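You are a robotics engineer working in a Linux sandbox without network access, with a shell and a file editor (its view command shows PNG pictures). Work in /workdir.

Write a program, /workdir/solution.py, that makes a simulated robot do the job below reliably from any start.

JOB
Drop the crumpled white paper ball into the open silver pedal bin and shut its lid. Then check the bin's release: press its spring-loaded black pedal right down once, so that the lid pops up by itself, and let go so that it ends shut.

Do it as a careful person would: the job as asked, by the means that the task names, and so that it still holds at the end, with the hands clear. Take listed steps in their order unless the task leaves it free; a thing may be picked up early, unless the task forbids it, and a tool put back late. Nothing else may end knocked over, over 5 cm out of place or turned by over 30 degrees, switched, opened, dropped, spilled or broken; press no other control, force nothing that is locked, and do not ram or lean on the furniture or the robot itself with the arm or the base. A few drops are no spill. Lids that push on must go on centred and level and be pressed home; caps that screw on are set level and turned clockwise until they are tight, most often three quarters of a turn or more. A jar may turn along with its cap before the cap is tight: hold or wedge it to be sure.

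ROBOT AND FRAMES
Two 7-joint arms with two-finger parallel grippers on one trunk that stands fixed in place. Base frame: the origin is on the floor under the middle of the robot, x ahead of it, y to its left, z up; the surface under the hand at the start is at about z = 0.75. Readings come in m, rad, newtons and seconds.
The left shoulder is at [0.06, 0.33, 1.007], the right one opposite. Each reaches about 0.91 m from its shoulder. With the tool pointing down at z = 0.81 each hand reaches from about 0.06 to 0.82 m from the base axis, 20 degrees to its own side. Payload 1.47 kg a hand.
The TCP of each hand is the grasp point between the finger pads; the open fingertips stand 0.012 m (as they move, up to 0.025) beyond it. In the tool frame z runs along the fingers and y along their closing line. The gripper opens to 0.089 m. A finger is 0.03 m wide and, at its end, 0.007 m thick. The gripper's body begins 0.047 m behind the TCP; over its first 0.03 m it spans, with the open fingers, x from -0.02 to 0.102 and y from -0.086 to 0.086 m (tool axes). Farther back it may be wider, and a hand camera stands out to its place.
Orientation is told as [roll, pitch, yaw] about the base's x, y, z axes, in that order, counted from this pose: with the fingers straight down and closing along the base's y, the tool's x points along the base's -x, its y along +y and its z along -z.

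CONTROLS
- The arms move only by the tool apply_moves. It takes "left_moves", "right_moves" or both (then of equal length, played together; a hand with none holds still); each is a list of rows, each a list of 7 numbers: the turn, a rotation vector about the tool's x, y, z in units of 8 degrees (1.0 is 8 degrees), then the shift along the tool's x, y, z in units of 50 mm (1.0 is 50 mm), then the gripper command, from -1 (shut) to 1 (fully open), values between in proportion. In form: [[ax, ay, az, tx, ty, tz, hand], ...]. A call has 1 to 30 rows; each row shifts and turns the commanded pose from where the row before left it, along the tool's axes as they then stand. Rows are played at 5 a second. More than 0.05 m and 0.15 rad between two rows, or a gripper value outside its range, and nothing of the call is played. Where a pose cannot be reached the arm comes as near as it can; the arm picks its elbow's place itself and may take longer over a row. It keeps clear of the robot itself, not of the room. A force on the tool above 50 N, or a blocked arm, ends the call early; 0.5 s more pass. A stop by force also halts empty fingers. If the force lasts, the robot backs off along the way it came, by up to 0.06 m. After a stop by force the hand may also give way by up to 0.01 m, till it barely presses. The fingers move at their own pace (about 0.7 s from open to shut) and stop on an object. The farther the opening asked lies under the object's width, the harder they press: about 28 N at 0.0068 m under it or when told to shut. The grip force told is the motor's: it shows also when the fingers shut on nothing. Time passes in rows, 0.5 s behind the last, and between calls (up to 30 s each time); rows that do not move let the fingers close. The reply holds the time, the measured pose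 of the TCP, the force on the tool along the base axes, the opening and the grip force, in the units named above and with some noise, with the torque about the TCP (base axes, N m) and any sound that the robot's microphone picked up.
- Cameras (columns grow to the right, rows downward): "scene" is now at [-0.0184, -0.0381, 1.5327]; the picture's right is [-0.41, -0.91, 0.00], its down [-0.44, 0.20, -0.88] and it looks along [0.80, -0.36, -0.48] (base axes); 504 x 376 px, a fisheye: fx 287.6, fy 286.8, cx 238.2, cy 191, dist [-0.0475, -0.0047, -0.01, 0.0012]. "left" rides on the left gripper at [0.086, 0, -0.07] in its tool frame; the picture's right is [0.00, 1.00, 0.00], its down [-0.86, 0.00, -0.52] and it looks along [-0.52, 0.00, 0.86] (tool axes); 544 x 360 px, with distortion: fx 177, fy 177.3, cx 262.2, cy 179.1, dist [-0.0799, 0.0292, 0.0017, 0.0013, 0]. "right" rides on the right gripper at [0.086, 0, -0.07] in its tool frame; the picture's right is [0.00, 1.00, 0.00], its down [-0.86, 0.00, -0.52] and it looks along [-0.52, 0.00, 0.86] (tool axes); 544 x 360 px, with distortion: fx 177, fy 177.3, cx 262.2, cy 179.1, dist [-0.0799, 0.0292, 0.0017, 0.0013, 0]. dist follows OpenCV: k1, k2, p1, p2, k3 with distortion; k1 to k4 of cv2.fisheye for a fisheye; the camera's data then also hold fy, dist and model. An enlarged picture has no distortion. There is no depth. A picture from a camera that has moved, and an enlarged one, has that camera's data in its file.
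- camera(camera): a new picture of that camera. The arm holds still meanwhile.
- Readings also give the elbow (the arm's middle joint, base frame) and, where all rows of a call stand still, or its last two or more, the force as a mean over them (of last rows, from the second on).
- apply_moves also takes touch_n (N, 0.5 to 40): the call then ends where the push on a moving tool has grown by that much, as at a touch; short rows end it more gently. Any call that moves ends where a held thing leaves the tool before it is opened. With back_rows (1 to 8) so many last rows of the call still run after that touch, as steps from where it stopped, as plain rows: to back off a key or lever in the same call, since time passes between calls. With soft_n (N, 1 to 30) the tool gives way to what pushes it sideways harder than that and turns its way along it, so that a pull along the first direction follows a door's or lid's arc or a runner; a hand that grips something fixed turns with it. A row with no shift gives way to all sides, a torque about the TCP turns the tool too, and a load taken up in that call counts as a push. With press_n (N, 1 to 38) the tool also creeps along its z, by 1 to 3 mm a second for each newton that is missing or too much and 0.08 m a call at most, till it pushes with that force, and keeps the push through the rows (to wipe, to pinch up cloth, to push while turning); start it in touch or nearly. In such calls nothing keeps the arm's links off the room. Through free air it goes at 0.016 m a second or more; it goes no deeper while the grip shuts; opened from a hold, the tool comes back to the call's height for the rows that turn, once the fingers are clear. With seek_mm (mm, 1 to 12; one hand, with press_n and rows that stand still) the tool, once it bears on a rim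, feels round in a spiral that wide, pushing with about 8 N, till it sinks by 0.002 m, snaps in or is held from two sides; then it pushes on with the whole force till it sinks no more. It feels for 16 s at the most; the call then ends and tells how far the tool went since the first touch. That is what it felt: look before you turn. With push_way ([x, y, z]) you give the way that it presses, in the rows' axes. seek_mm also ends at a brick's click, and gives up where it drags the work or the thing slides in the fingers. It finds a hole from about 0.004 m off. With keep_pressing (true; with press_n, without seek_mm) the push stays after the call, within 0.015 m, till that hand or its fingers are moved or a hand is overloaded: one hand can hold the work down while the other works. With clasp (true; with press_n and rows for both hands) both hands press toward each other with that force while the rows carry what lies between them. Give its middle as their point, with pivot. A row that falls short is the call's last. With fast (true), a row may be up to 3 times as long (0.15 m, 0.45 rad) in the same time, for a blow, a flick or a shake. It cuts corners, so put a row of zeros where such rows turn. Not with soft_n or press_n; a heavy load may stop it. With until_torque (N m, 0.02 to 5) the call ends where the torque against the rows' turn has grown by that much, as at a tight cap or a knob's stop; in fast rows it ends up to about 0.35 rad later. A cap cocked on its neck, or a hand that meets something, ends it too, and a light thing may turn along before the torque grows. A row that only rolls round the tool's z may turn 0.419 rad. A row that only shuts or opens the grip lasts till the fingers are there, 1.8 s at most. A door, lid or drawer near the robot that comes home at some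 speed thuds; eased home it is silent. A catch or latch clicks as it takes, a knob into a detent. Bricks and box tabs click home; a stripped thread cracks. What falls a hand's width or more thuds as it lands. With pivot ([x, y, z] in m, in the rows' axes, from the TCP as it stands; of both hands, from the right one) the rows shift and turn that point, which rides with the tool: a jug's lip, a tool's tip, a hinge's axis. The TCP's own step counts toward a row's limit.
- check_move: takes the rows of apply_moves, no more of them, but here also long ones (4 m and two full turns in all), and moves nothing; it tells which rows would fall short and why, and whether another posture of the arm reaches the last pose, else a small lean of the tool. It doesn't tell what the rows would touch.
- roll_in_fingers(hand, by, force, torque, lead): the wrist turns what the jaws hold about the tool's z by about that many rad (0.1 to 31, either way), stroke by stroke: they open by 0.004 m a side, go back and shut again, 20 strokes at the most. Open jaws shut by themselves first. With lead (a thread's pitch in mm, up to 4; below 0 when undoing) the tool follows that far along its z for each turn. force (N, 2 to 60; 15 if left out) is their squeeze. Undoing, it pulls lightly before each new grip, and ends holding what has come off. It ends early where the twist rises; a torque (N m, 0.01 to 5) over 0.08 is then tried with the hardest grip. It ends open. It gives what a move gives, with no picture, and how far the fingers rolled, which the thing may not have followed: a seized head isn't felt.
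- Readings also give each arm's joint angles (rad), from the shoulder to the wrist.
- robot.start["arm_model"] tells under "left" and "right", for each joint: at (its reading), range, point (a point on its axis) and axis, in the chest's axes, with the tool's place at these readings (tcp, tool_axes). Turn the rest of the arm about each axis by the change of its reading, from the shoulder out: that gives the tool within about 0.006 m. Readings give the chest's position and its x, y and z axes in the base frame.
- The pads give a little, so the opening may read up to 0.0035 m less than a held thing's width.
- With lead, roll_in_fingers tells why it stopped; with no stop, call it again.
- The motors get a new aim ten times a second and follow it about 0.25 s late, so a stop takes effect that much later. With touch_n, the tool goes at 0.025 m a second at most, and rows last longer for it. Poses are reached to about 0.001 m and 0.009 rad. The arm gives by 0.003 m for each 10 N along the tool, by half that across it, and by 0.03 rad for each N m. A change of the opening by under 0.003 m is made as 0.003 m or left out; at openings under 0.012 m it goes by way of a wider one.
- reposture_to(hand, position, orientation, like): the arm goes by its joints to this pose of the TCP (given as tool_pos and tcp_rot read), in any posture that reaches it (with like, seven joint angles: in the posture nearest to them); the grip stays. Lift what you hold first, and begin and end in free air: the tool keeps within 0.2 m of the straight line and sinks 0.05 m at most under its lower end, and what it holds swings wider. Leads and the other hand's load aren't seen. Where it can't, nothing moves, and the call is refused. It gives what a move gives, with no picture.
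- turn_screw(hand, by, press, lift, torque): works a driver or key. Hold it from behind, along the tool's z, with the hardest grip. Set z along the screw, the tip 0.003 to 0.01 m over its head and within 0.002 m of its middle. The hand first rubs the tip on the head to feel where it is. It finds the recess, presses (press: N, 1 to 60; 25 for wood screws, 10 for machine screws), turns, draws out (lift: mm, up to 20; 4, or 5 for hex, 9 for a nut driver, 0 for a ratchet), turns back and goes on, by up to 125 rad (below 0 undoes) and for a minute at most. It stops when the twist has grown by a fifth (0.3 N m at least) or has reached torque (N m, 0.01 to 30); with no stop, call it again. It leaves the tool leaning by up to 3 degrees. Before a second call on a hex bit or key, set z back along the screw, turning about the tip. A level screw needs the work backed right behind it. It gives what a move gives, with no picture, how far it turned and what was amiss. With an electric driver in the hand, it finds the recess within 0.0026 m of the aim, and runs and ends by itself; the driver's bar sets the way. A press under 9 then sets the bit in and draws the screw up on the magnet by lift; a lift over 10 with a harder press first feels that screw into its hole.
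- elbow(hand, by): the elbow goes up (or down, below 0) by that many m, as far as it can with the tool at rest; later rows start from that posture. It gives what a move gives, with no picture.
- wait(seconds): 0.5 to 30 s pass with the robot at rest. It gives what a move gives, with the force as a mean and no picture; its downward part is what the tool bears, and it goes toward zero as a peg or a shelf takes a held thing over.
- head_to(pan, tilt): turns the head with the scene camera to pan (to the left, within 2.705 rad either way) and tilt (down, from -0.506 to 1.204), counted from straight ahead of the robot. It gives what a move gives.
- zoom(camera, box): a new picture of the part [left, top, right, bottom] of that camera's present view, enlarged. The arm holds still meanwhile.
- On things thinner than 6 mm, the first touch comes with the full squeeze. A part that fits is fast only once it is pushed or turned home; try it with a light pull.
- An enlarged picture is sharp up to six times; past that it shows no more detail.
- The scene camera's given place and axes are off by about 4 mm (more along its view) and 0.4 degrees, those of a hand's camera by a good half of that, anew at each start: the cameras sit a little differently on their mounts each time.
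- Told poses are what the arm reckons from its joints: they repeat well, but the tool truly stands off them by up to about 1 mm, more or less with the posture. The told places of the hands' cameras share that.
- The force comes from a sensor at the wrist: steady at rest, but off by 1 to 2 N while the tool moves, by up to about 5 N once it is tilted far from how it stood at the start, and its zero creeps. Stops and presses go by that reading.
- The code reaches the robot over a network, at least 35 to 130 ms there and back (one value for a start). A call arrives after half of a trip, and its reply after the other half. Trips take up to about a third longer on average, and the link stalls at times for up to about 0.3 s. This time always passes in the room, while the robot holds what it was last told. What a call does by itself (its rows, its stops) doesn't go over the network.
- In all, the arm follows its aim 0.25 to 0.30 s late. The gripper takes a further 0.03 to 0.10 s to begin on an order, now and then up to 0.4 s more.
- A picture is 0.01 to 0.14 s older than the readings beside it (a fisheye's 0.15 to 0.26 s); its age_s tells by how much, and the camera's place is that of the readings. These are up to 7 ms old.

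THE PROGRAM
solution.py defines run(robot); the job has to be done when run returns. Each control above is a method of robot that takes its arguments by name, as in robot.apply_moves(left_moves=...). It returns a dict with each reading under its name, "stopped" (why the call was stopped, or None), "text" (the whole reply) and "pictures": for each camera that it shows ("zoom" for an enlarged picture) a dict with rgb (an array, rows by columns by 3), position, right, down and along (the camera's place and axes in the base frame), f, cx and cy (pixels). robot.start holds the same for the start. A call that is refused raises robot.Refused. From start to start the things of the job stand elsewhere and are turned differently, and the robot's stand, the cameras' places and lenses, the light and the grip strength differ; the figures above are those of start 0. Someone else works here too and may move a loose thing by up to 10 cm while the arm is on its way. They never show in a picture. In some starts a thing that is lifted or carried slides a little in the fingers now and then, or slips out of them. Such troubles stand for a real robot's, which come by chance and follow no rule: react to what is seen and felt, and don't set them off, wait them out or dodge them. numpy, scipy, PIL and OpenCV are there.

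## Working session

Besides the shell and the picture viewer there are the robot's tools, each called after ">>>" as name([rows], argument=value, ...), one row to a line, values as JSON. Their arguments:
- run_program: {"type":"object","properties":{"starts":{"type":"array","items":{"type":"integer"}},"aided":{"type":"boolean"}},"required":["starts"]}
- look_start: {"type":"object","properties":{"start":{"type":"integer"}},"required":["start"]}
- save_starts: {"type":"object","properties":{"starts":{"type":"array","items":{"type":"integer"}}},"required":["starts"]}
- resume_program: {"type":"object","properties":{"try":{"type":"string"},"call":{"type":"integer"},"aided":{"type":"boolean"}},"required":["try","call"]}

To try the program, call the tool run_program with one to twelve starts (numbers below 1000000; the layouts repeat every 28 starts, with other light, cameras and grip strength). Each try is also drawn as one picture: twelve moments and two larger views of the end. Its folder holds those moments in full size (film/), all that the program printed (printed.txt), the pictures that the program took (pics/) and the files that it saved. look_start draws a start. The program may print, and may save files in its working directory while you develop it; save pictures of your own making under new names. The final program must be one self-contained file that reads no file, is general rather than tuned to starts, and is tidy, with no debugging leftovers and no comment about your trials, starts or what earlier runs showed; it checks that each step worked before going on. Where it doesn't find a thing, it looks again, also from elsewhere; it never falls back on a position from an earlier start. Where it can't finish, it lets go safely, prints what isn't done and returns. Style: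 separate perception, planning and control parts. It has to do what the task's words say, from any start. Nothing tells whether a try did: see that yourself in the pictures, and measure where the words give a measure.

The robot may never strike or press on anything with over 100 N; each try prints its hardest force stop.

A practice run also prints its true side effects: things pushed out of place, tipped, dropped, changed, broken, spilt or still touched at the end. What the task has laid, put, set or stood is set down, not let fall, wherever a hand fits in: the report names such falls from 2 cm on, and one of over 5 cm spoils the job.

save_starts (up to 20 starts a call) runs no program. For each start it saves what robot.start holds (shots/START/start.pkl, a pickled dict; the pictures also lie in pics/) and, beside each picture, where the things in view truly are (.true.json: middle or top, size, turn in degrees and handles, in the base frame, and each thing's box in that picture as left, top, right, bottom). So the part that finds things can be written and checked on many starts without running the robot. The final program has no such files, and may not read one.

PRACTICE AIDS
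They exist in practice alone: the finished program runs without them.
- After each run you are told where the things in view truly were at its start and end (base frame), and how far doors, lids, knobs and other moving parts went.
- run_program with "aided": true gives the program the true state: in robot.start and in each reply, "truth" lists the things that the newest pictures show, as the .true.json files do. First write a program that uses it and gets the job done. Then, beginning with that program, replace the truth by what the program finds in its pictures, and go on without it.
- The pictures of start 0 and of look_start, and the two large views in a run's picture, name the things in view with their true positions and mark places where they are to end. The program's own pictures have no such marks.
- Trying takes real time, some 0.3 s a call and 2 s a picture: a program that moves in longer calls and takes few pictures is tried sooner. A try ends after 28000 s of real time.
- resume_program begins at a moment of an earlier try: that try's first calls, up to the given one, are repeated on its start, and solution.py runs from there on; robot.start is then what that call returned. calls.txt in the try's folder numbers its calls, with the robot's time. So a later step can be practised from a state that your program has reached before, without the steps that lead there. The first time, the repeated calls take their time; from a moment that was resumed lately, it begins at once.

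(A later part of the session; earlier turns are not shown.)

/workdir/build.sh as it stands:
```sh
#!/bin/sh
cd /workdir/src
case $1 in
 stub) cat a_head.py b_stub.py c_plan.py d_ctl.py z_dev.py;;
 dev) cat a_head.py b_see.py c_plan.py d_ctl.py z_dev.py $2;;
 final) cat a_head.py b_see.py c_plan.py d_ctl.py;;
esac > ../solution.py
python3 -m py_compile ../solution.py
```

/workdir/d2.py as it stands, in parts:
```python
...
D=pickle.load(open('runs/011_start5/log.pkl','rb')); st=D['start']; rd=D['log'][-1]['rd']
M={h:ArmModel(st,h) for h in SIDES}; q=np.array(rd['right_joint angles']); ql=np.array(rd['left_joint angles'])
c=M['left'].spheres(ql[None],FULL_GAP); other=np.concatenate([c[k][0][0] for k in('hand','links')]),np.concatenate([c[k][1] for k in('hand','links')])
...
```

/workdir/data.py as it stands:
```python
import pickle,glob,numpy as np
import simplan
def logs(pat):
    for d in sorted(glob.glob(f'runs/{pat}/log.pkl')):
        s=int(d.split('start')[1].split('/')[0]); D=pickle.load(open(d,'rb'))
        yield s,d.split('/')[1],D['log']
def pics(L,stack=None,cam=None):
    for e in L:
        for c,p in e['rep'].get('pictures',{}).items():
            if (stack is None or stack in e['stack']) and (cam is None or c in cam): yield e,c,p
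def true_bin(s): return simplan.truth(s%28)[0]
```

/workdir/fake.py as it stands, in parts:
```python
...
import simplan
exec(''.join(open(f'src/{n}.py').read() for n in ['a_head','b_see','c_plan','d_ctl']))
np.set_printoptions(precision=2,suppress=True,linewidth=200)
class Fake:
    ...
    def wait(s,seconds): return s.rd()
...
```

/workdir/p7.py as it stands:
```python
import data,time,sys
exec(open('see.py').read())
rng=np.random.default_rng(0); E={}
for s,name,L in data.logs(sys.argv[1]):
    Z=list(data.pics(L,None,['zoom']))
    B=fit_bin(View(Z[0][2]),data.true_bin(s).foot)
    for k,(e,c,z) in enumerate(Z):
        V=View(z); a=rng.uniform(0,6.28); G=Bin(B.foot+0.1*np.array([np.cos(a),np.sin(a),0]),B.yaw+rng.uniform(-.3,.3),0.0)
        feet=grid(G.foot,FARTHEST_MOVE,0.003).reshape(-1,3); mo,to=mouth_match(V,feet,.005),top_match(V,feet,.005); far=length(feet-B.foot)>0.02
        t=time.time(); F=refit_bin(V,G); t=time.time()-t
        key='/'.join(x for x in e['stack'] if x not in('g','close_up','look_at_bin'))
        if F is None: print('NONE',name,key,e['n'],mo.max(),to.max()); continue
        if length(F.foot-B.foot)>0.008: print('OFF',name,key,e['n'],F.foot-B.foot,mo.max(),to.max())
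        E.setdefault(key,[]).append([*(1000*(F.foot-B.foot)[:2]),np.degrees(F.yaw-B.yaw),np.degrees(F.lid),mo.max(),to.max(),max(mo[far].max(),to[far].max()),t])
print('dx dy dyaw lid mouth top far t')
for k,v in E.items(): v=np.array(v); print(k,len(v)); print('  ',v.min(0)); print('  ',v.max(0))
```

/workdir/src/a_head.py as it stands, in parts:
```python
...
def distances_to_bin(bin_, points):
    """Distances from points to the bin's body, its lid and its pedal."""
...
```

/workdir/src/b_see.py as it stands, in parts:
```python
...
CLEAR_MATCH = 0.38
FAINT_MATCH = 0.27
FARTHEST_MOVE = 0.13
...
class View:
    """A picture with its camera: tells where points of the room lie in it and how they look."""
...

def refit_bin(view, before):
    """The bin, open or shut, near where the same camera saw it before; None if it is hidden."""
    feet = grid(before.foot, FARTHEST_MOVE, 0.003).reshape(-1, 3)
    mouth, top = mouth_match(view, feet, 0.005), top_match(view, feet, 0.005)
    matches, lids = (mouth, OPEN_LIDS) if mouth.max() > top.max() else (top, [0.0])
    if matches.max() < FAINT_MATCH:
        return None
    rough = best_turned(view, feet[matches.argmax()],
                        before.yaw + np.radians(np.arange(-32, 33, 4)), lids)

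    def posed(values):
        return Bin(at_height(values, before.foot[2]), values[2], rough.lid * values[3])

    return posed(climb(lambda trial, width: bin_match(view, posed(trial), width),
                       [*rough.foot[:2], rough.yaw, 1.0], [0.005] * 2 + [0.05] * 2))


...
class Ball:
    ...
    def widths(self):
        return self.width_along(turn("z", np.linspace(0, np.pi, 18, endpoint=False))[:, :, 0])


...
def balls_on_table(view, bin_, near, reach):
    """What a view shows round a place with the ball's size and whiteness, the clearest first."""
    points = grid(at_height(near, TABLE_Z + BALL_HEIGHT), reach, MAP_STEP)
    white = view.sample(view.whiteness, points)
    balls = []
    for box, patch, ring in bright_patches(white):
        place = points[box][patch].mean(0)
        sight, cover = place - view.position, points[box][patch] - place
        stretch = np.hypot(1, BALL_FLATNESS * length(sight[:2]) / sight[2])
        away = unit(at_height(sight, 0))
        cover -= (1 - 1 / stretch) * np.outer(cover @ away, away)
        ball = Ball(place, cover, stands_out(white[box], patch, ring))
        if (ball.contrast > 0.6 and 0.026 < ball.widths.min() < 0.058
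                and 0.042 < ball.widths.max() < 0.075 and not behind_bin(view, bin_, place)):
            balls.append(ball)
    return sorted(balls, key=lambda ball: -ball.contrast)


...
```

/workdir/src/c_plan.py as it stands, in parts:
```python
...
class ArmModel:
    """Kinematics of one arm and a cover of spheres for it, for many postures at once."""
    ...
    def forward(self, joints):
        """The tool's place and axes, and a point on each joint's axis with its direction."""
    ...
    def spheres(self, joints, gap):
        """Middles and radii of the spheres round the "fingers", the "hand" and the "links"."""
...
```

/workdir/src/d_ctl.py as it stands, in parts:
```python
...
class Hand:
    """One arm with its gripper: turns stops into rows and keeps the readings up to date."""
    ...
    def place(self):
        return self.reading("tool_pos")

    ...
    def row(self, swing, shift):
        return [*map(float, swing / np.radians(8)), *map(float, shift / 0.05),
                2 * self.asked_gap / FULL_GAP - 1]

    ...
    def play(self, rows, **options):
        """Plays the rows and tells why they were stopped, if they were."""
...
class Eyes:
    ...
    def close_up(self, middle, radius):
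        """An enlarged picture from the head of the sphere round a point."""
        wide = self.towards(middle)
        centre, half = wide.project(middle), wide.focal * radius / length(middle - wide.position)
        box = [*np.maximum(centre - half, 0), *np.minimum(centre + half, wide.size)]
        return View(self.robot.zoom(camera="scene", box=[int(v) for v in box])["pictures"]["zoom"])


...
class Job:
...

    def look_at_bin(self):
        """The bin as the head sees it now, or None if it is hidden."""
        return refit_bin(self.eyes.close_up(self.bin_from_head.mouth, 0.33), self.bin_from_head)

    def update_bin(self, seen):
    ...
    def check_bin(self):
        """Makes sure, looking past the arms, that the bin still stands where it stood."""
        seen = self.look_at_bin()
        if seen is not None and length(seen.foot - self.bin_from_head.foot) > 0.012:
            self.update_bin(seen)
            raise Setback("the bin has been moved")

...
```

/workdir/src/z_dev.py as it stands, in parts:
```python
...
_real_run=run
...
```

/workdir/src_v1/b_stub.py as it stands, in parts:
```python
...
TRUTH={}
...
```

View /workdir/runs/016_start71/film.png

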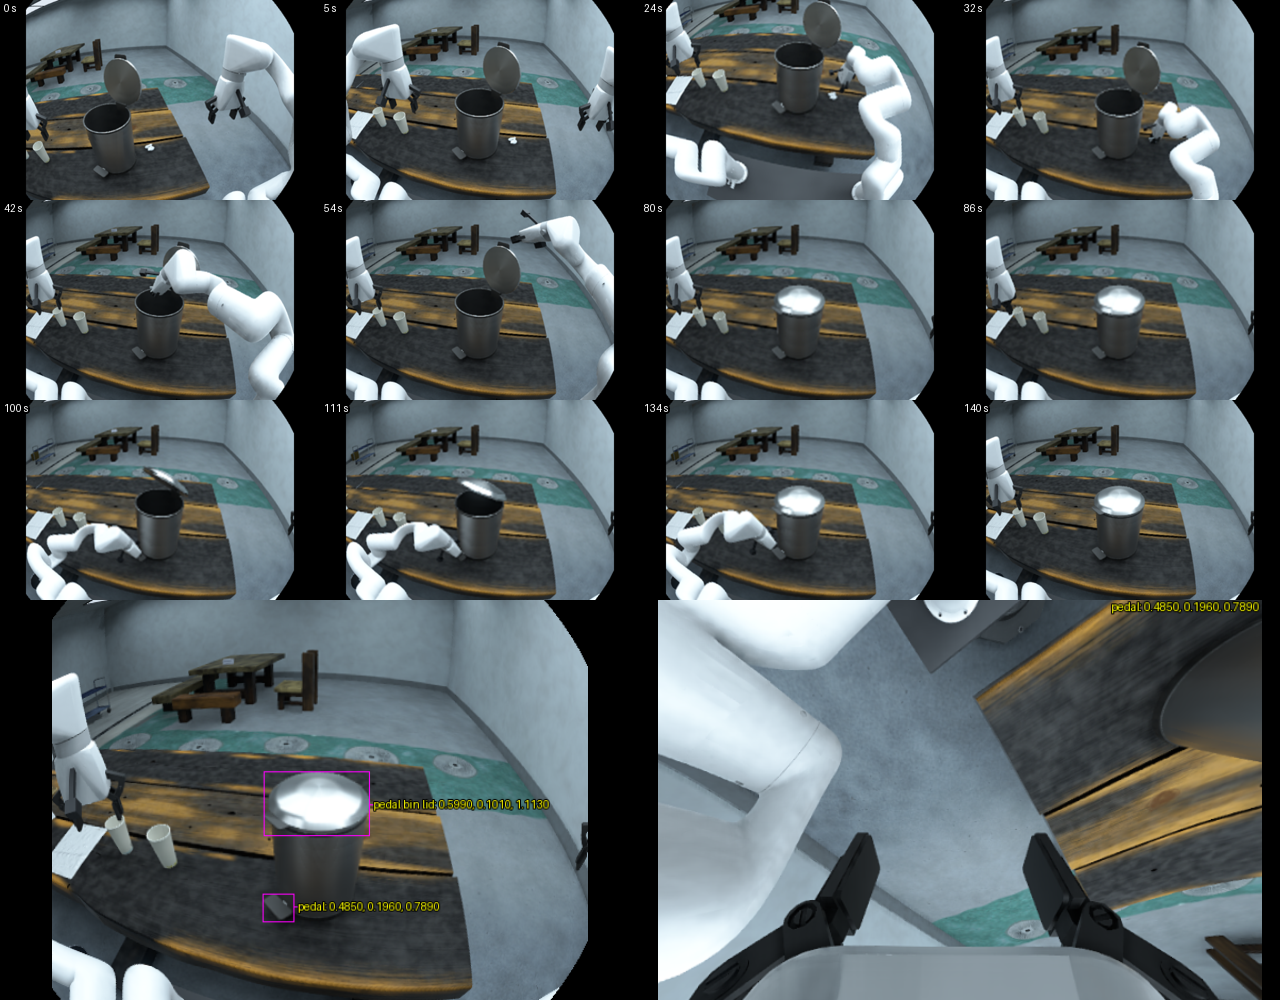

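```bash
cd /workdir && python3 - <<'EOF'
def edit(p,pairs):
    s=open(p).read()
    for a,b in pairs:
        assert s.count(a)==1,(a,s.count(a)); s=s.replace(a,b)
    open(p,'w').write(s)
edit('src/b_see.py',[("FAINT_MATCH = 0.27","FAINT_MATCH = 0.25"),("def refit_bin(view, before):","def refit_bin(view, before, least_match):"),("matches.max() < FAINT_MATCH","matches.max() < least_match")])
edit('src/d_ctl.py',[('''    def look_at_bin(self):
        """The bin as the head sees it now, or None if it is hidden."""
        return refit_bin(self.eyes.close_up(self.bin_from_head.mouth, 0.33), self.bin_from_head)
''','''    def look_at_bin(self, least_match=FAINT_MATCH):
        """The bin as the head sees it now, or None if it is hidden."""
        view = self.eyes.close_up(self.bin_from_head.mouth, 0.33)
        return refit_bin(view, self.bin_from_head, least_match)
'''),('''        seen = self.look_at_bin()
        if seen is not None and length''','''        seen = self.look_at_bin(CLEAR_MATCH)
        if seen is not None and length''')])
EOF
sed -i 's/refit_bin(V,G)/refit_bin(V,G,0.25)/' p7.py
cat > src/x_slip.py <<'EOF'
def _experiment(robot):
    rng=np.random.default_rng(int(robot.start['pictures']['scene']['rgb'].sum())+SALT)
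    go=Hand.go; state=dict(n=0)
    def go2(self,stops,step,**o):
        if step==0.028 and state['n']==0:
            state['n']+=1
            rows=self.rows(stops,step,0.13); k=max(1,int(len(rows)*rng.uniform(LO,HI)))
            rows=rows[:k+4]
            for r in rows[k:]: r[6]=0.0
            self.play(rows); self.play([self.row(np.zeros(3),np.zeros(3))])
            self.robot.wait(seconds=1)
            print('INJECTED slip at',k,'hand',self.place,'ball',TRUTH['paper ball']['centre'])
            return 'slip'
        return go(self,stops,step,**o)
    Hand.go=go2
    _real_run(robot)
SALT,LO,HI=0,0.1,0.9
EOF
./build.sh dev x_slip.py
```

```text
(no output)
```

>>> run_program(starts=[0,1,2,3,4,6,7,9,10,14], aided=true)

```text
start 0: the program ran to its end; ended at 193 s after 101 calls; force stops 0; side effects: none; picture: runs/017_start0/film.png
truly, at the start (base frame, m): paper ball middle [0.323, -0.224, 0.763], turned 39.0 degrees; pedal bin lid middle [0.713, 0.005, 1.224], turned to 94.0 degrees (shut 0.0, open 94.0); pedal middle [0.485, 0.196, 0.789], turned to -0.0 degrees (shut 0.0, open 6.0)
truly, at the end (base frame, m): paper ball middle [0.61, 0.075, 0.786], turned 103.0 degrees; pedal bin top [0.6, 0.1, 0.774], turned -130.0 degrees; pedal bin lid middle [0.599, 0.101, 1.113], turned to -0.0 degrees (shut 0.0, open 94.0); pedal middle [0.485, 0.196, 0.789], turned to -0.0 degrees (shut 0.0, open 6.0)
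truly, parts that move: pedal bin lid turns from 0 (shut) to 94 (open) degrees: 94 at the start, -0 to 94 on the way, -0 at the end; pedal turns from 0 (shut) to 6 (open) degrees: -0 at the start, -0 to 6.4 on the way, -0 at the end
INJECTED slip at 15 hand [0.4775 0.0313 1.1823] ball [0.44, 0.014, 0.763]
Setback: slip.
Done: dropping the ball into the bin.
Done: shutting the lid.
Done: checking the pedal.

start 1: the program ran to its end; ended at 165 s after 97 calls; force stops 0; side effects: none; picture: runs/017_start1/film.png
truly, at the start (base frame, m): paper ball middle [0.311, -0.116, 0.763], turned -11.0 degrees; pedal bin lid middle [0.663, -0.145, 1.224], turned to 94.0 degrees (shut 0.0, open 94.0); pedal middle [0.435, 0.046, 0.789], turned to -0.0 degrees (shut 0.0, open 6.0)
truly, at the end (base frame, m): paper ball middle [0.48, -0.024, 0.787], turned 124.0 degrees; pedal bin lid middle [0.549, -0.049, 1.113], turned to -0.0 degrees (shut 0.0, open 94.0); pedal middle [0.435, 0.046, 0.789], turned to -0.0 degrees (shut 0.0, open 6.0)
truly, parts that move: pedal bin lid turns from 0 (shut) to 94 (open) degrees: 94 at the start, -0 to 94 on the way, -0 at the end; pedal turns from 0 (shut) to 6 (open) degrees: -0 at the start, -0 to 6.4 on the way, -0 at the end
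INJECTED slip at 9 hand [ 0.3088 -0.0793  1.1631] ball [0.311, -0.078, 0.763]
Setback: slip.
Done: dropping the ball into the bin.
Done: shutting the lid.
Done: checking the pedal.

start 2: the program ran to its end; ended at 149 s after 76 calls; force stops 0; side effects: none; picture: runs/017_start2/film.png
truly, at the start (base frame, m): paper ball middle [0.444, -0.303, 0.763], turned 153.0 degrees; pedal bin lid middle [0.713, -0.095, 1.224], turned to 94.0 degrees (shut 0.0, open 94.0); pedal middle [0.485, 0.096, 0.789], turned to -0.0 degrees (shut 0.0, open 6.0)
truly, at the end (base frame, m): paper ball middle [0.618, -0.073, 0.787], turned -144.0 degrees; pedal bin lid middle [0.599, 0.001, 1.113], turned to -0.0 degrees (shut 0.0, open 94.0); pedal middle [0.485, 0.096, 0.789], turned to -0.0 degrees (shut 0.0, open 6.0)
truly, parts that move: pedal bin lid turns from 0 (shut) to 94 (open) degrees: 94 at the start, -0 to 94 on the way, -0 at the end; pedal turns from 0 (shut) to 6 (open) degrees: -0 at the start, -0 to 6.4 on the way, -0 at the end
INJECTED slip at 19 hand [0.5899 0.0198 1.1608] ball [0.618, -0.073, 0.787]
Setback: slip.
Done: dropping the ball into the bin.
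Done: shutting the lid.
Done: checking the pedal.

start 3: the program ran to its end; ended at 172 s after 102 calls; force stops 0; side effects: none; picture: runs/017_start3/film.png
truly, at the start (base frame, m): paper ball middle [0.284, -0.179, 0.763], turned -105.0 degrees; pedal bin lid middle [0.663, -0.145, 1.224], turned to 94.0 degrees (shut 0.0, open 94.0); pedal middle [0.435, 0.046, 0.789], turned to -0.0 degrees (shut 0.0, open 6.0)
truly, at the end (base frame, m): paper ball middle [0.573, 0.03, 0.786], turned 47.0 degrees; pedal bin lid middle [0.549, -0.049, 1.113], turned to -0.0 degrees (shut 0.0, open 94.0); pedal middle [0.435, 0.046, 0.789], turned to -0.0 degrees (shut 0.0, open 6.0)
truly, parts that move: pedal bin lid turns from 0 (shut) to 94 (open) degrees: 94 at the start, -0 to 94 on the way, -0 at the end; pedal turns from 0 (shut) to 6 (open) degrees: -0 at the start, -0 to 6.4 on the way, -0 at the end
INJECTED slip at 14 hand [ 0.376  -0.1917  1.1759] ball [0.337, -0.238, 0.763]
Setback: slip.
Done: dropping the ball into the bin.
Done: shutting the lid.
Done: checking the pedal.

start 4: the program ran to its end; ended at 168 s after 102 calls; force stops 0; side effects: none; picture: runs/017_start4/film.png
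truly, at the start (base frame, m): paper ball middle [0.522, -0.283, 0.763], turned -102.0 degrees; pedal bin lid middle [0.663, -0.145, 1.224], turned to 94.0 degrees (shut 0.0, open 94.0); pedal middle [0.435, 0.046, 0.789], turned to -0.0 degrees (shut 0.0, open 6.0)
truly, at the end (base frame, m): paper ball middle [0.548, -0.049, 0.787], turned -122.0 degrees; pedal bin lid middle [0.549, -0.049, 1.113], turned to -0.0 degrees (shut 0.0, open 94.0); pedal middle [0.435, 0.046, 0.789], turned to -0.0 degrees (shut 0.0, open 6.0)
truly, parts that move: pedal bin lid turns from 0 (shut) to 94 (open) degrees: 94 at the start, -0 to 94 on the way, -0 at the end; pedal turns from 0 (shut) to 6 (open) degrees: -0 at the start, -0 to 6.4 on the way, -0 at the end
INJECTED slip at 5 hand [ 0.3654 -0.2746  1.027 ] ball [0.425, -0.244, 0.763]
Setback: slip.
Done: dropping the ball into the bin.
Done: shutting the lid.
Done: checking the pedal.

start 6: the program ran to its end; ended at 172 s after 90 calls; force stops 0; side effects: none; picture: runs/017_start6/film.png
truly, at the start (base frame, m): paper ball middle [0.687, -0.157, 0.763], turned -13.0 degrees; pedal bin lid middle [0.763, 0.055, 1.224], turned to 94.0 degrees (shut 0.0, open 94.0); pedal middle [0.535, 0.246, 0.789], turned to -0.0 degrees (shut 0.0, open 6.0)
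truly, at the end (base frame, m): pedal bin lid middle [0.649, 0.151, 1.113], turned to -0.0 degrees (shut 0.0, open 94.0); pedal middle [0.535, 0.246, 0.789], turned to -0.0 degrees (shut 0.0, open 6.0)
truly, parts that move: pedal bin lid turns from 0 (shut) to 94 (open) degrees: 94 at the start, -0 to 94 on the way, -0 at the end; pedal turns from 0 (shut) to 6 (open) degrees: -0 at the start, -0 to 6.3 on the way, -0 at the end
INJECTED slip at 20 hand [0.6332 0.1672 1.1519] ball [0.605, 0.078, 0.786]
Setback: slip.
Done: dropping the ball into the bin.
Done: shutting the lid.
Done: checking the pedal.

start 7: the program ran to its end; ended at 165 s after 97 calls; force stops 0; side effects: none; picture: runs/017_start7/film.png
truly, at the start (base frame, m): paper ball middle [0.356, -0.222, 0.763], turned 20.0 degrees; pedal bin lid middle [0.713, -0.195, 1.224], turned to 94.0 degrees (shut 0.0, open 94.0); pedal middle [0.485, -0.004, 0.789], turned to -0.0 degrees (shut 0.0, open 6.0)
truly, at the end (base frame, m): paper ball middle [0.633, -0.181, 0.787], turned -180.0 degrees; pedal bin lid middle [0.599, -0.099, 1.113], turned to -0.0 degrees (shut 0.0, open 94.0); pedal middle [0.485, -0.003, 0.789], turned to -0.0 degrees (shut 0.0, open 6.0)
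truly, parts that move: pedal bin lid turns from 0 (shut) to 94 (open) degrees: 94 at the start, -0 to 94 on the way, -0 at the end; pedal turns from 0 (shut) to 6 (open) degrees: -0 at the start, -0 to 6.4 on the way, -0 at the end
INJECTED slip at 4 hand [ 0.3783 -0.1479  1.0275] ball [0.403, -0.193, 0.763]
Setback: slip.
Done: dropping the ball into the bin.
Done: shutting the lid.
Done: checking the pedal.

start 9: the program ran to its end; ended at 173 s after 102 calls; force stops 0; side effects: none; picture: runs/017_start9/film.png
truly, at the start (base frame, m): paper ball middle [0.484, -0.387, 0.763], turned 0.0 degrees; pedal bin lid middle [0.613, -0.145, 1.224], turned to 94.0 degrees (shut 0.0, open 94.0); pedal middle [0.385, 0.046, 0.789], turned to -0.0 degrees (shut 0.0, open 6.0)
truly, at the end (base frame, m): paper ball middle [0.531, -0.014, 0.787], turned -111.0 degrees; pedal bin lid middle [0.499, -0.049, 1.113], turned to -0.0 degrees (shut 0.0, open 94.0); pedal middle [0.385, 0.046, 0.789], turned to -0.0 degrees (shut 0.0, open 6.0)
truly, parts that move: pedal bin lid turns from 0 (shut) to 94 (open) degrees: 94 at the start, -0 to 94 on the way, -0 at the end; pedal turns from 0 (shut) to 6 (open) degrees: -0 at the start, -0 to 6.4 on the way, -0 at the end
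INJECTED slip at 7 hand [ 0.3371 -0.2668  1.0484] ball [0.369, -0.298, 0.763]
Setback: slip.
Done: dropping the ball into the bin.
Done: shutting the lid.
Done: checking the pedal.

start 10: the program ran to its end; ended at 165 s after 97 calls; force stops 0; side effects: none; picture: runs/017_start10/film.png
truly, at the start (base frame, m): paper ball middle [0.593, -0.232, 0.763], turned -7.0 degrees; pedal bin lid middle [0.713, 0.005, 1.224], turned to 94.0 degrees (shut 0.0, open 94.0); pedal middle [0.485, 0.196, 0.789], turned to -0.0 degrees (shut 0.0, open 6.0)
truly, at the end (base frame, m): paper ball middle [0.633, 0.101, 0.786], turned -9.0 degrees; pedal bin lid middle [0.599, 0.101, 1.113], turned to -0.0 degrees (shut 0.0, open 94.0); pedal middle [0.485, 0.196, 0.789], turned to -0.0 degrees (shut 0.0, open 6.0)
truly, parts that move: pedal bin lid turns from 0 (shut) to 94 (open) degrees: 94 at the start, -0 to 94 on the way, -0 at the end; pedal turns from 0 (shut) to 6 (open) degrees: -0 at the start, -0 to 6.4 on the way, -0 at the end
INJECTED slip at 8 hand [ 0.4708 -0.147   1.104 ] ball [0.462, -0.128, 0.762]
Setback: slip.
Done: dropping the ball into the bin.
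Done: shutting the lid.
Done: checking the pedal.

start 14: the program ran to its end; ended at 235 s after 132 calls; force stops 0; side effects: none; picture: runs/017_start14/film.png
truly, at the start (base frame, m): paper ball middle [0.389, -0.258, 0.763], turned 33.0 degrees; pedal bin lid middle [0.763, -0.245, 1.224], turned to 94.0 degrees (shut 0.0, open 94.0); pedal middle [0.535, -0.054, 0.789], turned to -0.0 degrees (shut 0.0, open 6.0)
truly, at the end (base frame, m): paper ball middle [0.734, -0.164, 0.786], turned -67.0 degrees; pedal bin top [0.65, -0.15, 0.774], turned -130.0 degrees; pedal bin lid middle [0.649, -0.149, 1.113], turned to -0.0 degrees (shut 0.0, open 94.0); pedal middle [0.535, -0.054, 0.789], turned to -0.0 degrees (shut 0.0, open 6.0)
truly, parts that move: pedal bin lid turns from 0 (shut) to 94 (open) degrees: 94 at the start, -0 to 94 on the way, -0 at the end; pedal turns from 0 (shut) to 6 (open) degrees: -0 at the start, -0 to 6.3 on the way, -0 at the end
INJECTED slip at 15 hand [ 0.5276 -0.1707  1.1692] ball [0.482, -0.134, 0.771]
Setback: slip.
Setback: the ball is no longer where it was seen.
Setback: no clear path was found for the right arm.
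Done: dropping the ball into the bin.
Done: shutting the lid.
Done: checking the pedal.
```

```bash
cd /workdir && sed -E "s/q \[[^]]*\]//; s/, ' lid'.*//" runs/017_start14/trace.txt | grep -v 'head_to\|wait\|look_at_bin\|towards' | sed -n '14,85p' | cut -c1-190; cat sheet.py
```

```text
26 31.3 follow/go2/go r 3 [0.3871, -0.2564, 0.8176] F [0.0, 0.3, 0.0] gap 0.0887   {'ball': [0.389, -0.258, 0.763]
27 camera right g/sight_ball/of_hand  {'ball': [0.389, -0.258, 0.763]
   >> sight_ball [-0.0001 -0.0002  0.    ]
28 33.8 follow/go2/go r 9 [0.3889, -0.2554, 0.7737] F [0.0, 0.1, 0.3] gap 0.0887   {'ball': [0.389, -0.258, 0.763]
29 35.6 bin_the_ball/pick/set_gap r 1 [0.389, -0.2553, 0.7751] F [-1.6, -0.4, 4.1] gap 0.0375   {'ball': [0.388, -0.258, 0.764]
30 37.4 pick/withdraw/shift r 6 [0.3886, -0.2564, 0.8346] F [-0.2, 0.2, -0.3] gap 0.0365   {'ball': [0.388, -0.259, 0.823]
33 check every row is in reach
34 44.1 drop/follow/go2 r 19 [0.528, -0.1709, 1.1689] F [0.5, -0.3, 0.6] gap 0.0445  {'heard': 'thud'} {'ball': [0.482, -0.134, 0.771]
35 45.5 drop/follow/go2 r 1 [0.5276, -0.1707, 1.1692] F [0.5, 0.0, 0.8] gap 0.0   {'ball': [0.482, -0.134, 0.771]
41 camera right find_ball/lookouts/of_hand  {'ball': [0.482, -0.134, 0.771]
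42 camera left find_ball/lookouts/of_hand  {'ball': [0.482, -0.134, 0.771]
43 check every row is in reach
44 60.3 follow/go2/go r 15 [0.2791, -0.4796, 1.2278] F [0.1, 0.5, 0.4] gap 0.0   {'ball': [0.482, -0.134, 0.771]
45 61.7 clear_hands/rest/set_gap r 1 [0.2792, -0.4802, 1.2278] F [0.1, 0.1, 0.2] gap 0.0887   {'ball': [0.482, -0.134, 0.771]
52 camera right find_ball/lookouts/of_hand  {'ball': [0.482, -0.134, 0.771]
   >> find_ball [ 0.4816 -0.1283  0.768 ]
53 check every row is in reach
54 74.1 follow/go2/go r 18 [0.4387, -0.1313, 0.8596] F [0.7, -0.2, 1.3] gap 0.0887   {'ball': [0.482, -0.134, 0.771]
59 camera right g/sight_ball/of_hand  {'ball': [0.482, -0.134, 0.771]
   >> sight_ball [ 0.0115 -0.0071 -0.    ]
60 78.4 follow/go2/go r 3 [0.4708, -0.1374, 0.8194] F [0.6, 0.1, 1.3] gap 0.0887   {'ball': [0.482, -0.134, 0.771]
61 camera right g/sight_ball/of_hand  {'ball': [0.482, -0.134, 0.771]
62 80.1 pick/withdraw/shift r 5 [0.4465, -0.14, 0.8733] F [0.6, 0.0, 1.1] gap 0.0887   {'ball': [0.482, -0.134, 0.771]
67 camera right find_ball/lookouts/of_hand  {'ball': [0.482, -0.134, 0.771]
   >> find_ball [ 0.4907 -0.1355  0.768 ]
69 check every row is in reach
70 98.4 follow/go2/go r 19 [0.2784, -0.4796, 1.2296] F [-0.1, 0.5, 0.4] gap 0.0887   {'ball': [0.482, -0.134, 0.771]
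71 check every row is in reach
72 106.9 follow/go2/go l 23 [0.4603, -0.1392, 0.8634] F [0.0, 0.1, -0.1] gap 0.0887   {'ball': [0.482, -0.134, 0.771]
77 camera left g/sight_ball/of_hand  {'ball': [0.482, -0.134, 0.771]
   >> sight_ball [0.0071 0.0019 0.    ]
78 111.1 follow/go2/go l 3 [0.481, -0.1352, 0.8199] F [-0.4, 0.5, 0.0] gap 0.0887   {'ball': [0.482, -0.134, 0.771]
79 camera left g/sight_ball/of_hand  {'ball': [0.482, -0.134, 0.771]
   >> sight_ball [-0.0016  0.0005 -0.    ]
80 113.8 follow/go2/go l 10 [0.4946, -0.1339, 0.7769] F [-0.8, -0.1, 0.5] gap 0.0887  {'heard': 'click'} {'ball': [0.482, -0.134, 0.771]
81 115.1 bin_the_ball/pick/set_gap l 1 [0.4947, -0.1338, 0.7797] F [-2.2, 2.5, 5.6] gap 0.0225   {'ball': [0.479, -0.137, 0.773]
82 116.9 pick/withdraw/shift l 6 [0.4759, -0.1358, 0.8338] F [0.0, 0.3, -0.2] gap 0.0192   {'ball': [0.459, -0.136, 0.826]
85 check every row is in reach
86 125.6 follow/go2/go l 25 [0.6369, -0.1391, 1.1559] F [-0.4, 1.0, 0.3] gap 0.0187   {'ball': [0.63, -0.154, 1.165]
89 camera left g/sight_mouth/of_hand  {'ball': [0.63, -0.154, 1.165]
   >> sight_mouth None
90 128.6 bin_the_ball/drop/set_gap l 1 [0.638, -0.1393, 1.1554] F [-0.6, 1.1, 0.6] gap 0.0885  {'heard': 'thud'} {'ball': [0.734, -0.164, 0.786]
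92 camera left bin_the_ball/drop/of_hand  {'ball': [0.734, -0.164, 0.786]
93 check every row is in reach
94 141.3 follow/go2/go l 27 [0.2794, 0.4806, 1.2299] F [0.1, 0.4, -0.1] gap 0.0885   {'ball': [0.734, -0.164, 0.786]
95 check every row is in reach
96 145.4 lead_lid_down/approach/set_gap r 1 [0.2785, -0.4798, 1.2293] F [-0.2, 0.0, 0.0] gap 0.0475   {'ball': [0.734, -0.164, 0.786]
97 149.6 follow/go2/go r 18 [0.6892, -0.3254, 1.4026] F [2.8, 0.6, 3.6] gap 0.0475   {'ball': [0.734, -0.164, 0.786]
100 154.4 follow/go2/go r 18 [0.7473, -0.2667, 1.3747] F [3.0, 0.6, 3.7] gap 0.0475   {'ball': [0.734, -0.164, 0.786]
101 161.0 follow/go2/go r 30 [0.529, -0.067, 1.1723] F [3.0, 0.6, 3.1] gap 0.0475   {'ball': [0.734, -0.164, 0.786]
102 162.0 follow/go2/go r 2 [0.523, -0.0611, 1.1475] F [2.9, 0.0, 2.8] gap 0.0475   {'ball': [0.734, -0.164, 0.786]
103 164.8 lead_lid_down/go2/go r 11 [0.5206, -0.0574, 1.1043] F [2.7, 0.2, 3.5] gap 0.0475  {'heard': 'thud'} {'ball': [0.734, -0.164, 0.786]
104 166.6 lead_lid_down/withdraw/shift r 6 [0.4514, -0.0507, 1.1147] F [2.9, -0.1, 4.2] gap 0.0475   {'ball': [0.734, -0.164, 0.786]
105 check every row is in reach
106 176.9 follow/go2/go r 24 [0.2799, -0.4795, 1.2302] F [-0.2, 0.2, 0.0] gap 0.0475   {'ball': [0.734, -0.164, 0.786]
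107 178.1 clear_hands/rest/set_gap r 1 [0.2798, -0.4799, 1.2301] F [-0.1, -0.2, -0.1] gap 0.0887   {'ball': [0.734, -0.164, 0.786]
110 check every row is in reach
111 182.8 press_pedal/approach/set_gap r 1 [0.2798, -0.4799, 1.2301] F [-0.3, -0.3, -0.3] gap 0.0   {'ball': [0.734, -0.164, 0.786]
112 188.1 follow/go2/go r 20 [0.4945, -0.0235, 0.8904] F [0.7, -0.6, 1.0] gap 0.0   {'ball': [0.734, -0.164, 0.786]
117 193.3 follow/go2/go r 6 [0.5234, -0.047, 0.8424] F [0.5, -0.5, 0.8] gap 0.0   {'ball': [0.734, -0.164, 0.786]
118 198.7 check_release/press_pedal/shift r 24 [0.5242, -0.0472, 0.8009] F [-3.0, -3.3, 10.7] gap 0.0  {'heard': 'click'} {'ball': [0.734, -0.164, 0.786]
119 202.0 check_release/press_pedal/shift r 26 [0.5247, -0.0472, 0.794] F [-0.1, -0.9, 3.7] gap 0.0  {'stopped': "stopped in row 14 (right hand): the force on the tool changed by as much as 
122 209.2 check_release/press_pedal/shift r 30 [0.5241, -0.0469, 0.8086] F [-2.9, -1.4, 9.0] gap 0.0   {'ball': [0.734, -0.164, 0.786]
123 215.7 check_release/press_pedal/shift r 30 [0.5247, -0.047, 0.8221] F [-4.3, -0.3, 9.8] gap 0.0  {'heard': 'thud'} {'ball': [0.734, -0.164, 0.786]
124 222.3 check_release/press_pedal/shift r 30 [0.5276, -0.0496, 0.8307] F [0.6, -0.5, 1.1] gap 0.0   {'ball': [0.734, -0.164, 0.786]
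125 223.1 check_release/press_pedal/shift r 1 [0.5274, -0.0496, 0.8319] F [0.8, -0.9, 1.0] gap 0.0   {'ball': [0.734, -0.164, 0.786]
126 224.3 check_release/press_pedal/shift r 3 [0.527, -0.0498, 0.8434] F [0.7, -0.5, 1.0] gap 0.0   {'ball': [0.734, -0.164, 0.786]
127 226.1 press_pedal/withdraw/shift r 6 [0.4975, -0.0241, 0.89] F [1.0, -0.8, 1.1] gap 0.0   {'ball': [0.734, -0.164, 0.786]
128 check every row is in reach
129 233.5 follow/go2/go r 24 [0.2806, -0.4803, 1.2294] F [0.0, -0.3, -0.2] gap 0.0   {'ball': [0.734, -0.164, 0.786]
130 234.9 clear_hands/rest/set_gap r 1 [0.2803, -0.4808, 1.2294] F [-0.2, -0.4, 0.0] gap 0.0887   {'ball': [0.734, -0.164, 0.786]
cpu 57.695214893999996
import pickle,sys,numpy as np,cv2
def sheet(ims,path,cols=3,W=544,H=376):
    out=[]
    for lab,im in ims:
        k=np.zeros((H,W,3),np.uint8); f=min(W/im.shape[1],H/im.shape[0]); im=cv2.resize(im,None,fx=f,fy=f,interpolation=cv2.INTER_AREA if f<1 else cv2.INTER_CUBIC)
        k[:im.shape[0],:im.shape[1]]=im[:H,:W]; cv2.putText(k,lab,(4,14),0,0.5,(255,255,0),1); out.append(k)
    while len(out)%cols: out.append(np.zeros((H,W,3),np.uint8))
    cv2.imwrite(path,np.vstack([np.hstack(out[i:i+cols]) for i in range(0,len(out),cols)])[:,:,::-1])
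if __name__=='__main__':
    import glob
    L=pickle.load(open(glob.glob(f'runs/{sys.argv[1]}*/log.pkl')[0],'rb'))['log']; ns=list(map(int,sys.argv[2:]))
    sheet([(f"{e['n']} {e['stack'][-1]}",p['rgb']) for e in L if e['n'] in ns for p in e['rep']['pictures'].values()],'v/a.png')
```

```bash
cd /workdir && python3 sheet.py 017_start14 40 41 42 48 51 52 59 61 67 77 79 89
```

```text
(no output)
```

View /workdir/v/a.png

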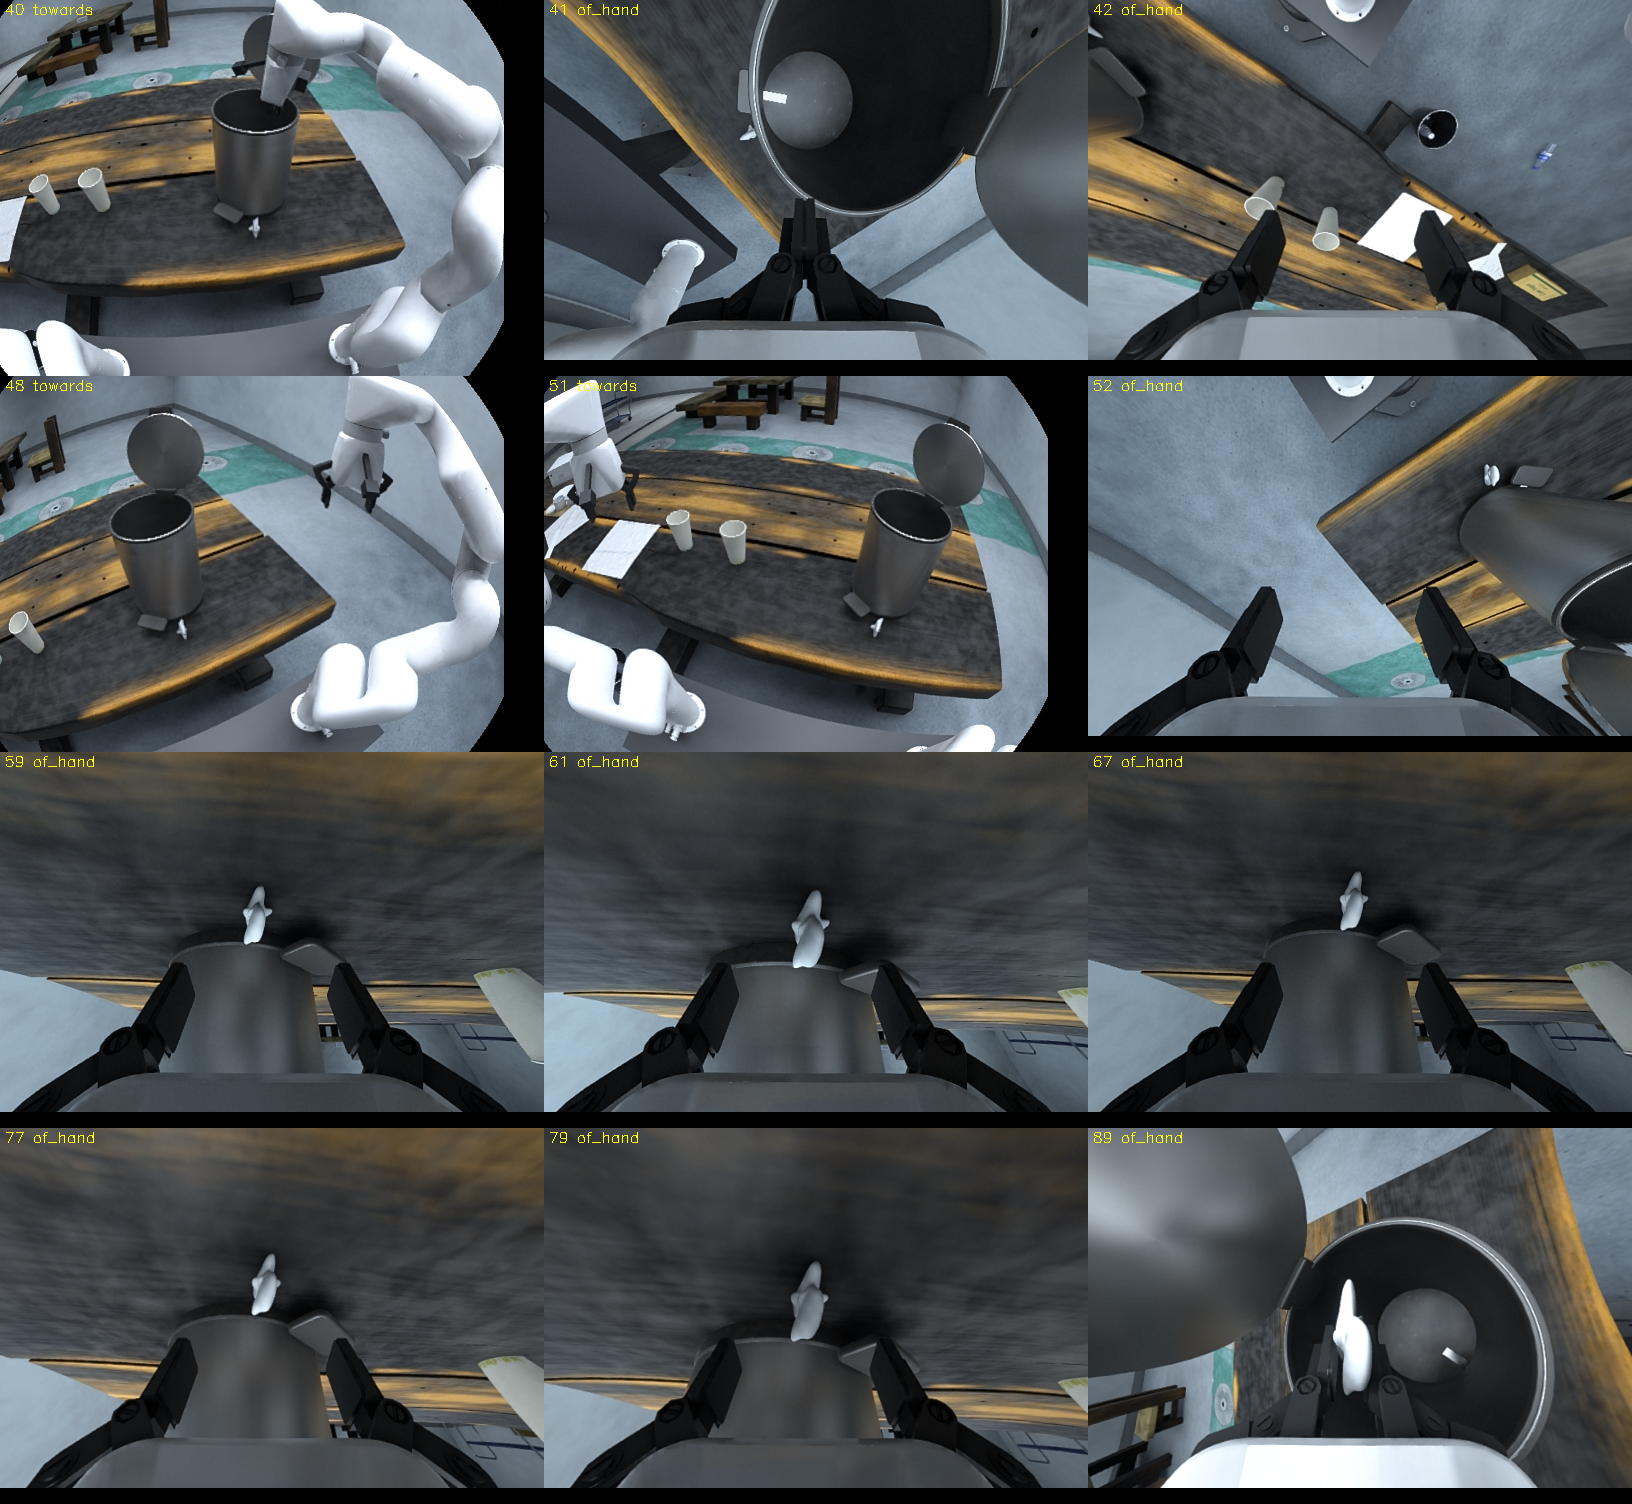

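```bash
cd /workdir && grep -E '^(78|79|80|81|82|83) ' runs/017_start14/trace.txt | sed -E "s/q \[[^]]*\]//" | cut -c1-250; grep -m3 '>> look_at_bin' runs/017_start14/trace.txt; python3 - <<'EOF'
import data
src=''.join(open(f'src/{n}.py').read() for n in ['a_head','b_see','c_plan']).replace('0.026 < ball.widths.min()','0.01 < ball.widths.min()').replace('< 0.075','< 0.12').replace('0.042 <','0.03 <')
exec(src); np.set_printoptions(precision=3,suppress=True,linewidth=200)
import pickle
D=pickle.load(open('runs/017_start14/log.pkl','rb')); L=D['log']; B=data.true_bin(14)
for e,c,p in data.pics(L):
    if e['n'] in (40,48,51,52,59,61,67,77,79):
        bs=balls_on_table(View(p,c!='scene'),B,np.array([.48,-.13,0]),.17)
        print(e['n'],c,[(b.place[:2],round(b.widths.min(),3),round(b.widths.max(),3),round(float(b.contrast),2)) for b in bs[:2]])
M=ArmModel(D['start'],'left')
for e in L:
    if e['n'] in (80,81):
        q=np.array(e['rd']['left_joint angles']); p,R,_,_=M.forward(q[None]); print(p,R[0][:,2],R[0][:,1])
        for part,(m,r) in M.spheres(q[None],e['rd']['left_finger_gap']).items(): print(part,{k:round(float((v-r).min()),4) for k,v in distances_to_bin(B,m).items()})
EOF
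```

```text
78 111.1 follow/go2/go l 3 [0.481, -0.1352, 0.8199] F [-0.4, 0.5, 0.0] gap 0.0887   {'ball': [0.482, -0.134, 0.771], ' lid': 94.0, 'edal': -0.0}
79 camera left g/sight_ball/of_hand  {'ball': [0.482, -0.134, 0.771], ' lid': 94.0, 'edal': -0.0}
80 113.8 follow/go2/go l 10 [0.4946, -0.1339, 0.7769] F [-0.8, -0.1, 0.5] gap 0.0887  {'heard': 'click'} {'ball': [0.482, -0.134, 0.771], ' lid': 94.0, 'edal': 6.0}
81 115.1 bin_the_ball/pick/set_gap l 1 [0.4947, -0.1338, 0.7797] F [-2.2, 2.5, 5.6] gap 0.0225   {'ball': [0.479, -0.137, 0.773], ' lid': 94.0, 'edal': -0.0}
82 116.9 pick/withdraw/shift l 6 [0.4759, -0.1358, 0.8338] F [0.0, 0.3, -0.2] gap 0.0192   {'ball': [0.459, -0.136, 0.826], ' lid': 94.0, 'edal': -0.0}
83 camera scene look_at_bin/close_up/towards  {'ball': [0.459, -0.136, 0.826], ' lid': 94.0, 'edal': -0.0}
   >> look_at_bin Bin(foot=array([ 0.6545, -0.1489,  0.7404]), yaw=np.float64(2.451211512881887), lid=np.float64(1.6526212173869668))
   >> look_at_bin Bin(foot=array([ 0.6545, -0.1489,  0.7404]), yaw=np.float64(2.4512902607557083), lid=np.float64(1.6540670193290097))
   >> look_at_bin Bin(foot=array([ 0.6545, -0.1489,  0.7404]), yaw=np.float64(2.451255673632978), lid=np.float64(1.6530066587576797))
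40 scene [(array([ 0.48 , -0.129]), np.float64(0.032), np.float64(0.064), 1.24), (array([ 0.48 , -0.129]), np.float64(0.03), np.float64(0.061), 1.24)]
48 scene [(array([ 0.482, -0.128]), np.float64(0.027), np.float64(0.062), 1.2), (array([ 0.481, -0.128]), np.float64(0.028), np.float64(0.065), 1.2)]
51 scene [(array([ 0.485, -0.131]), np.float64(0.028), np.float64(0.048), 1.32), (array([ 0.48, -0.13]), np.float64(0.03), np.float64(0.066), 1.29)]
52 right [(array([ 0.482, -0.129]), np.float64(0.035), np.float64(0.064), 1.25), (array([ 0.481, -0.129]), np.float64(0.036), np.float64(0.064), 1.21)]
59 right [(array([ 0.494, -0.136]), np.float64(0.028), np.float64(0.074), 1.39), (array([ 0.502, -0.136]), np.float64(0.028), np.float64(0.055), 1.38)]
61 right [(array([ 0.515, -0.134]), np.float64(0.028), np.float64(0.051), 0.86), (array([ 0.518, -0.14 ]), np.float64(0.052), np.float64(0.093), 0.82)]
67 right [(array([ 0.498, -0.135]), np.float64(0.027), np.float64(0.052), 1.44), (array([ 0.497, -0.135]), np.float64(0.027), np.float64(0.052), 1.43)]
77 left [(array([ 0.497, -0.134]), np.float64(0.026), np.float64(0.052), 1.36), (array([ 0.497, -0.134]), np.float64(0.026), np.float64(0.053), 1.34)]
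79 left [(array([ 0.496, -0.133]), np.float64(0.028), np.float64(0.075), 1.19), (array([ 0.502, -0.133]), np.float64(0.026), np.float64(0.056), 1.14)]
[[ 0.494 -0.134  0.777]] [ 0.307  0.034 -0.951] [-0.105  0.995  0.002]
fingers {'body': 0.0122, 'lid': 0.3835, 'pedal': 0.001}
hand {'body': 0.0243, 'lid': 0.2936, 'pedal': 0.0086}
links {'body': 0.0542, 'lid': 0.2829, 'pedal': 0.1831}
[[ 0.495 -0.134  0.779]] [ 0.307  0.035 -0.951] [-0.109  0.994  0.002]
fingers {'body': 0.008, 'lid': 0.3976, 'pedal': 0.0207}
hand {'body': 0.0191, 'lid': 0.2921, 'pedal': 0.0146}
links {'body': 0.0536, 'lid': 0.2817, 'pedal': 0.1852}
```

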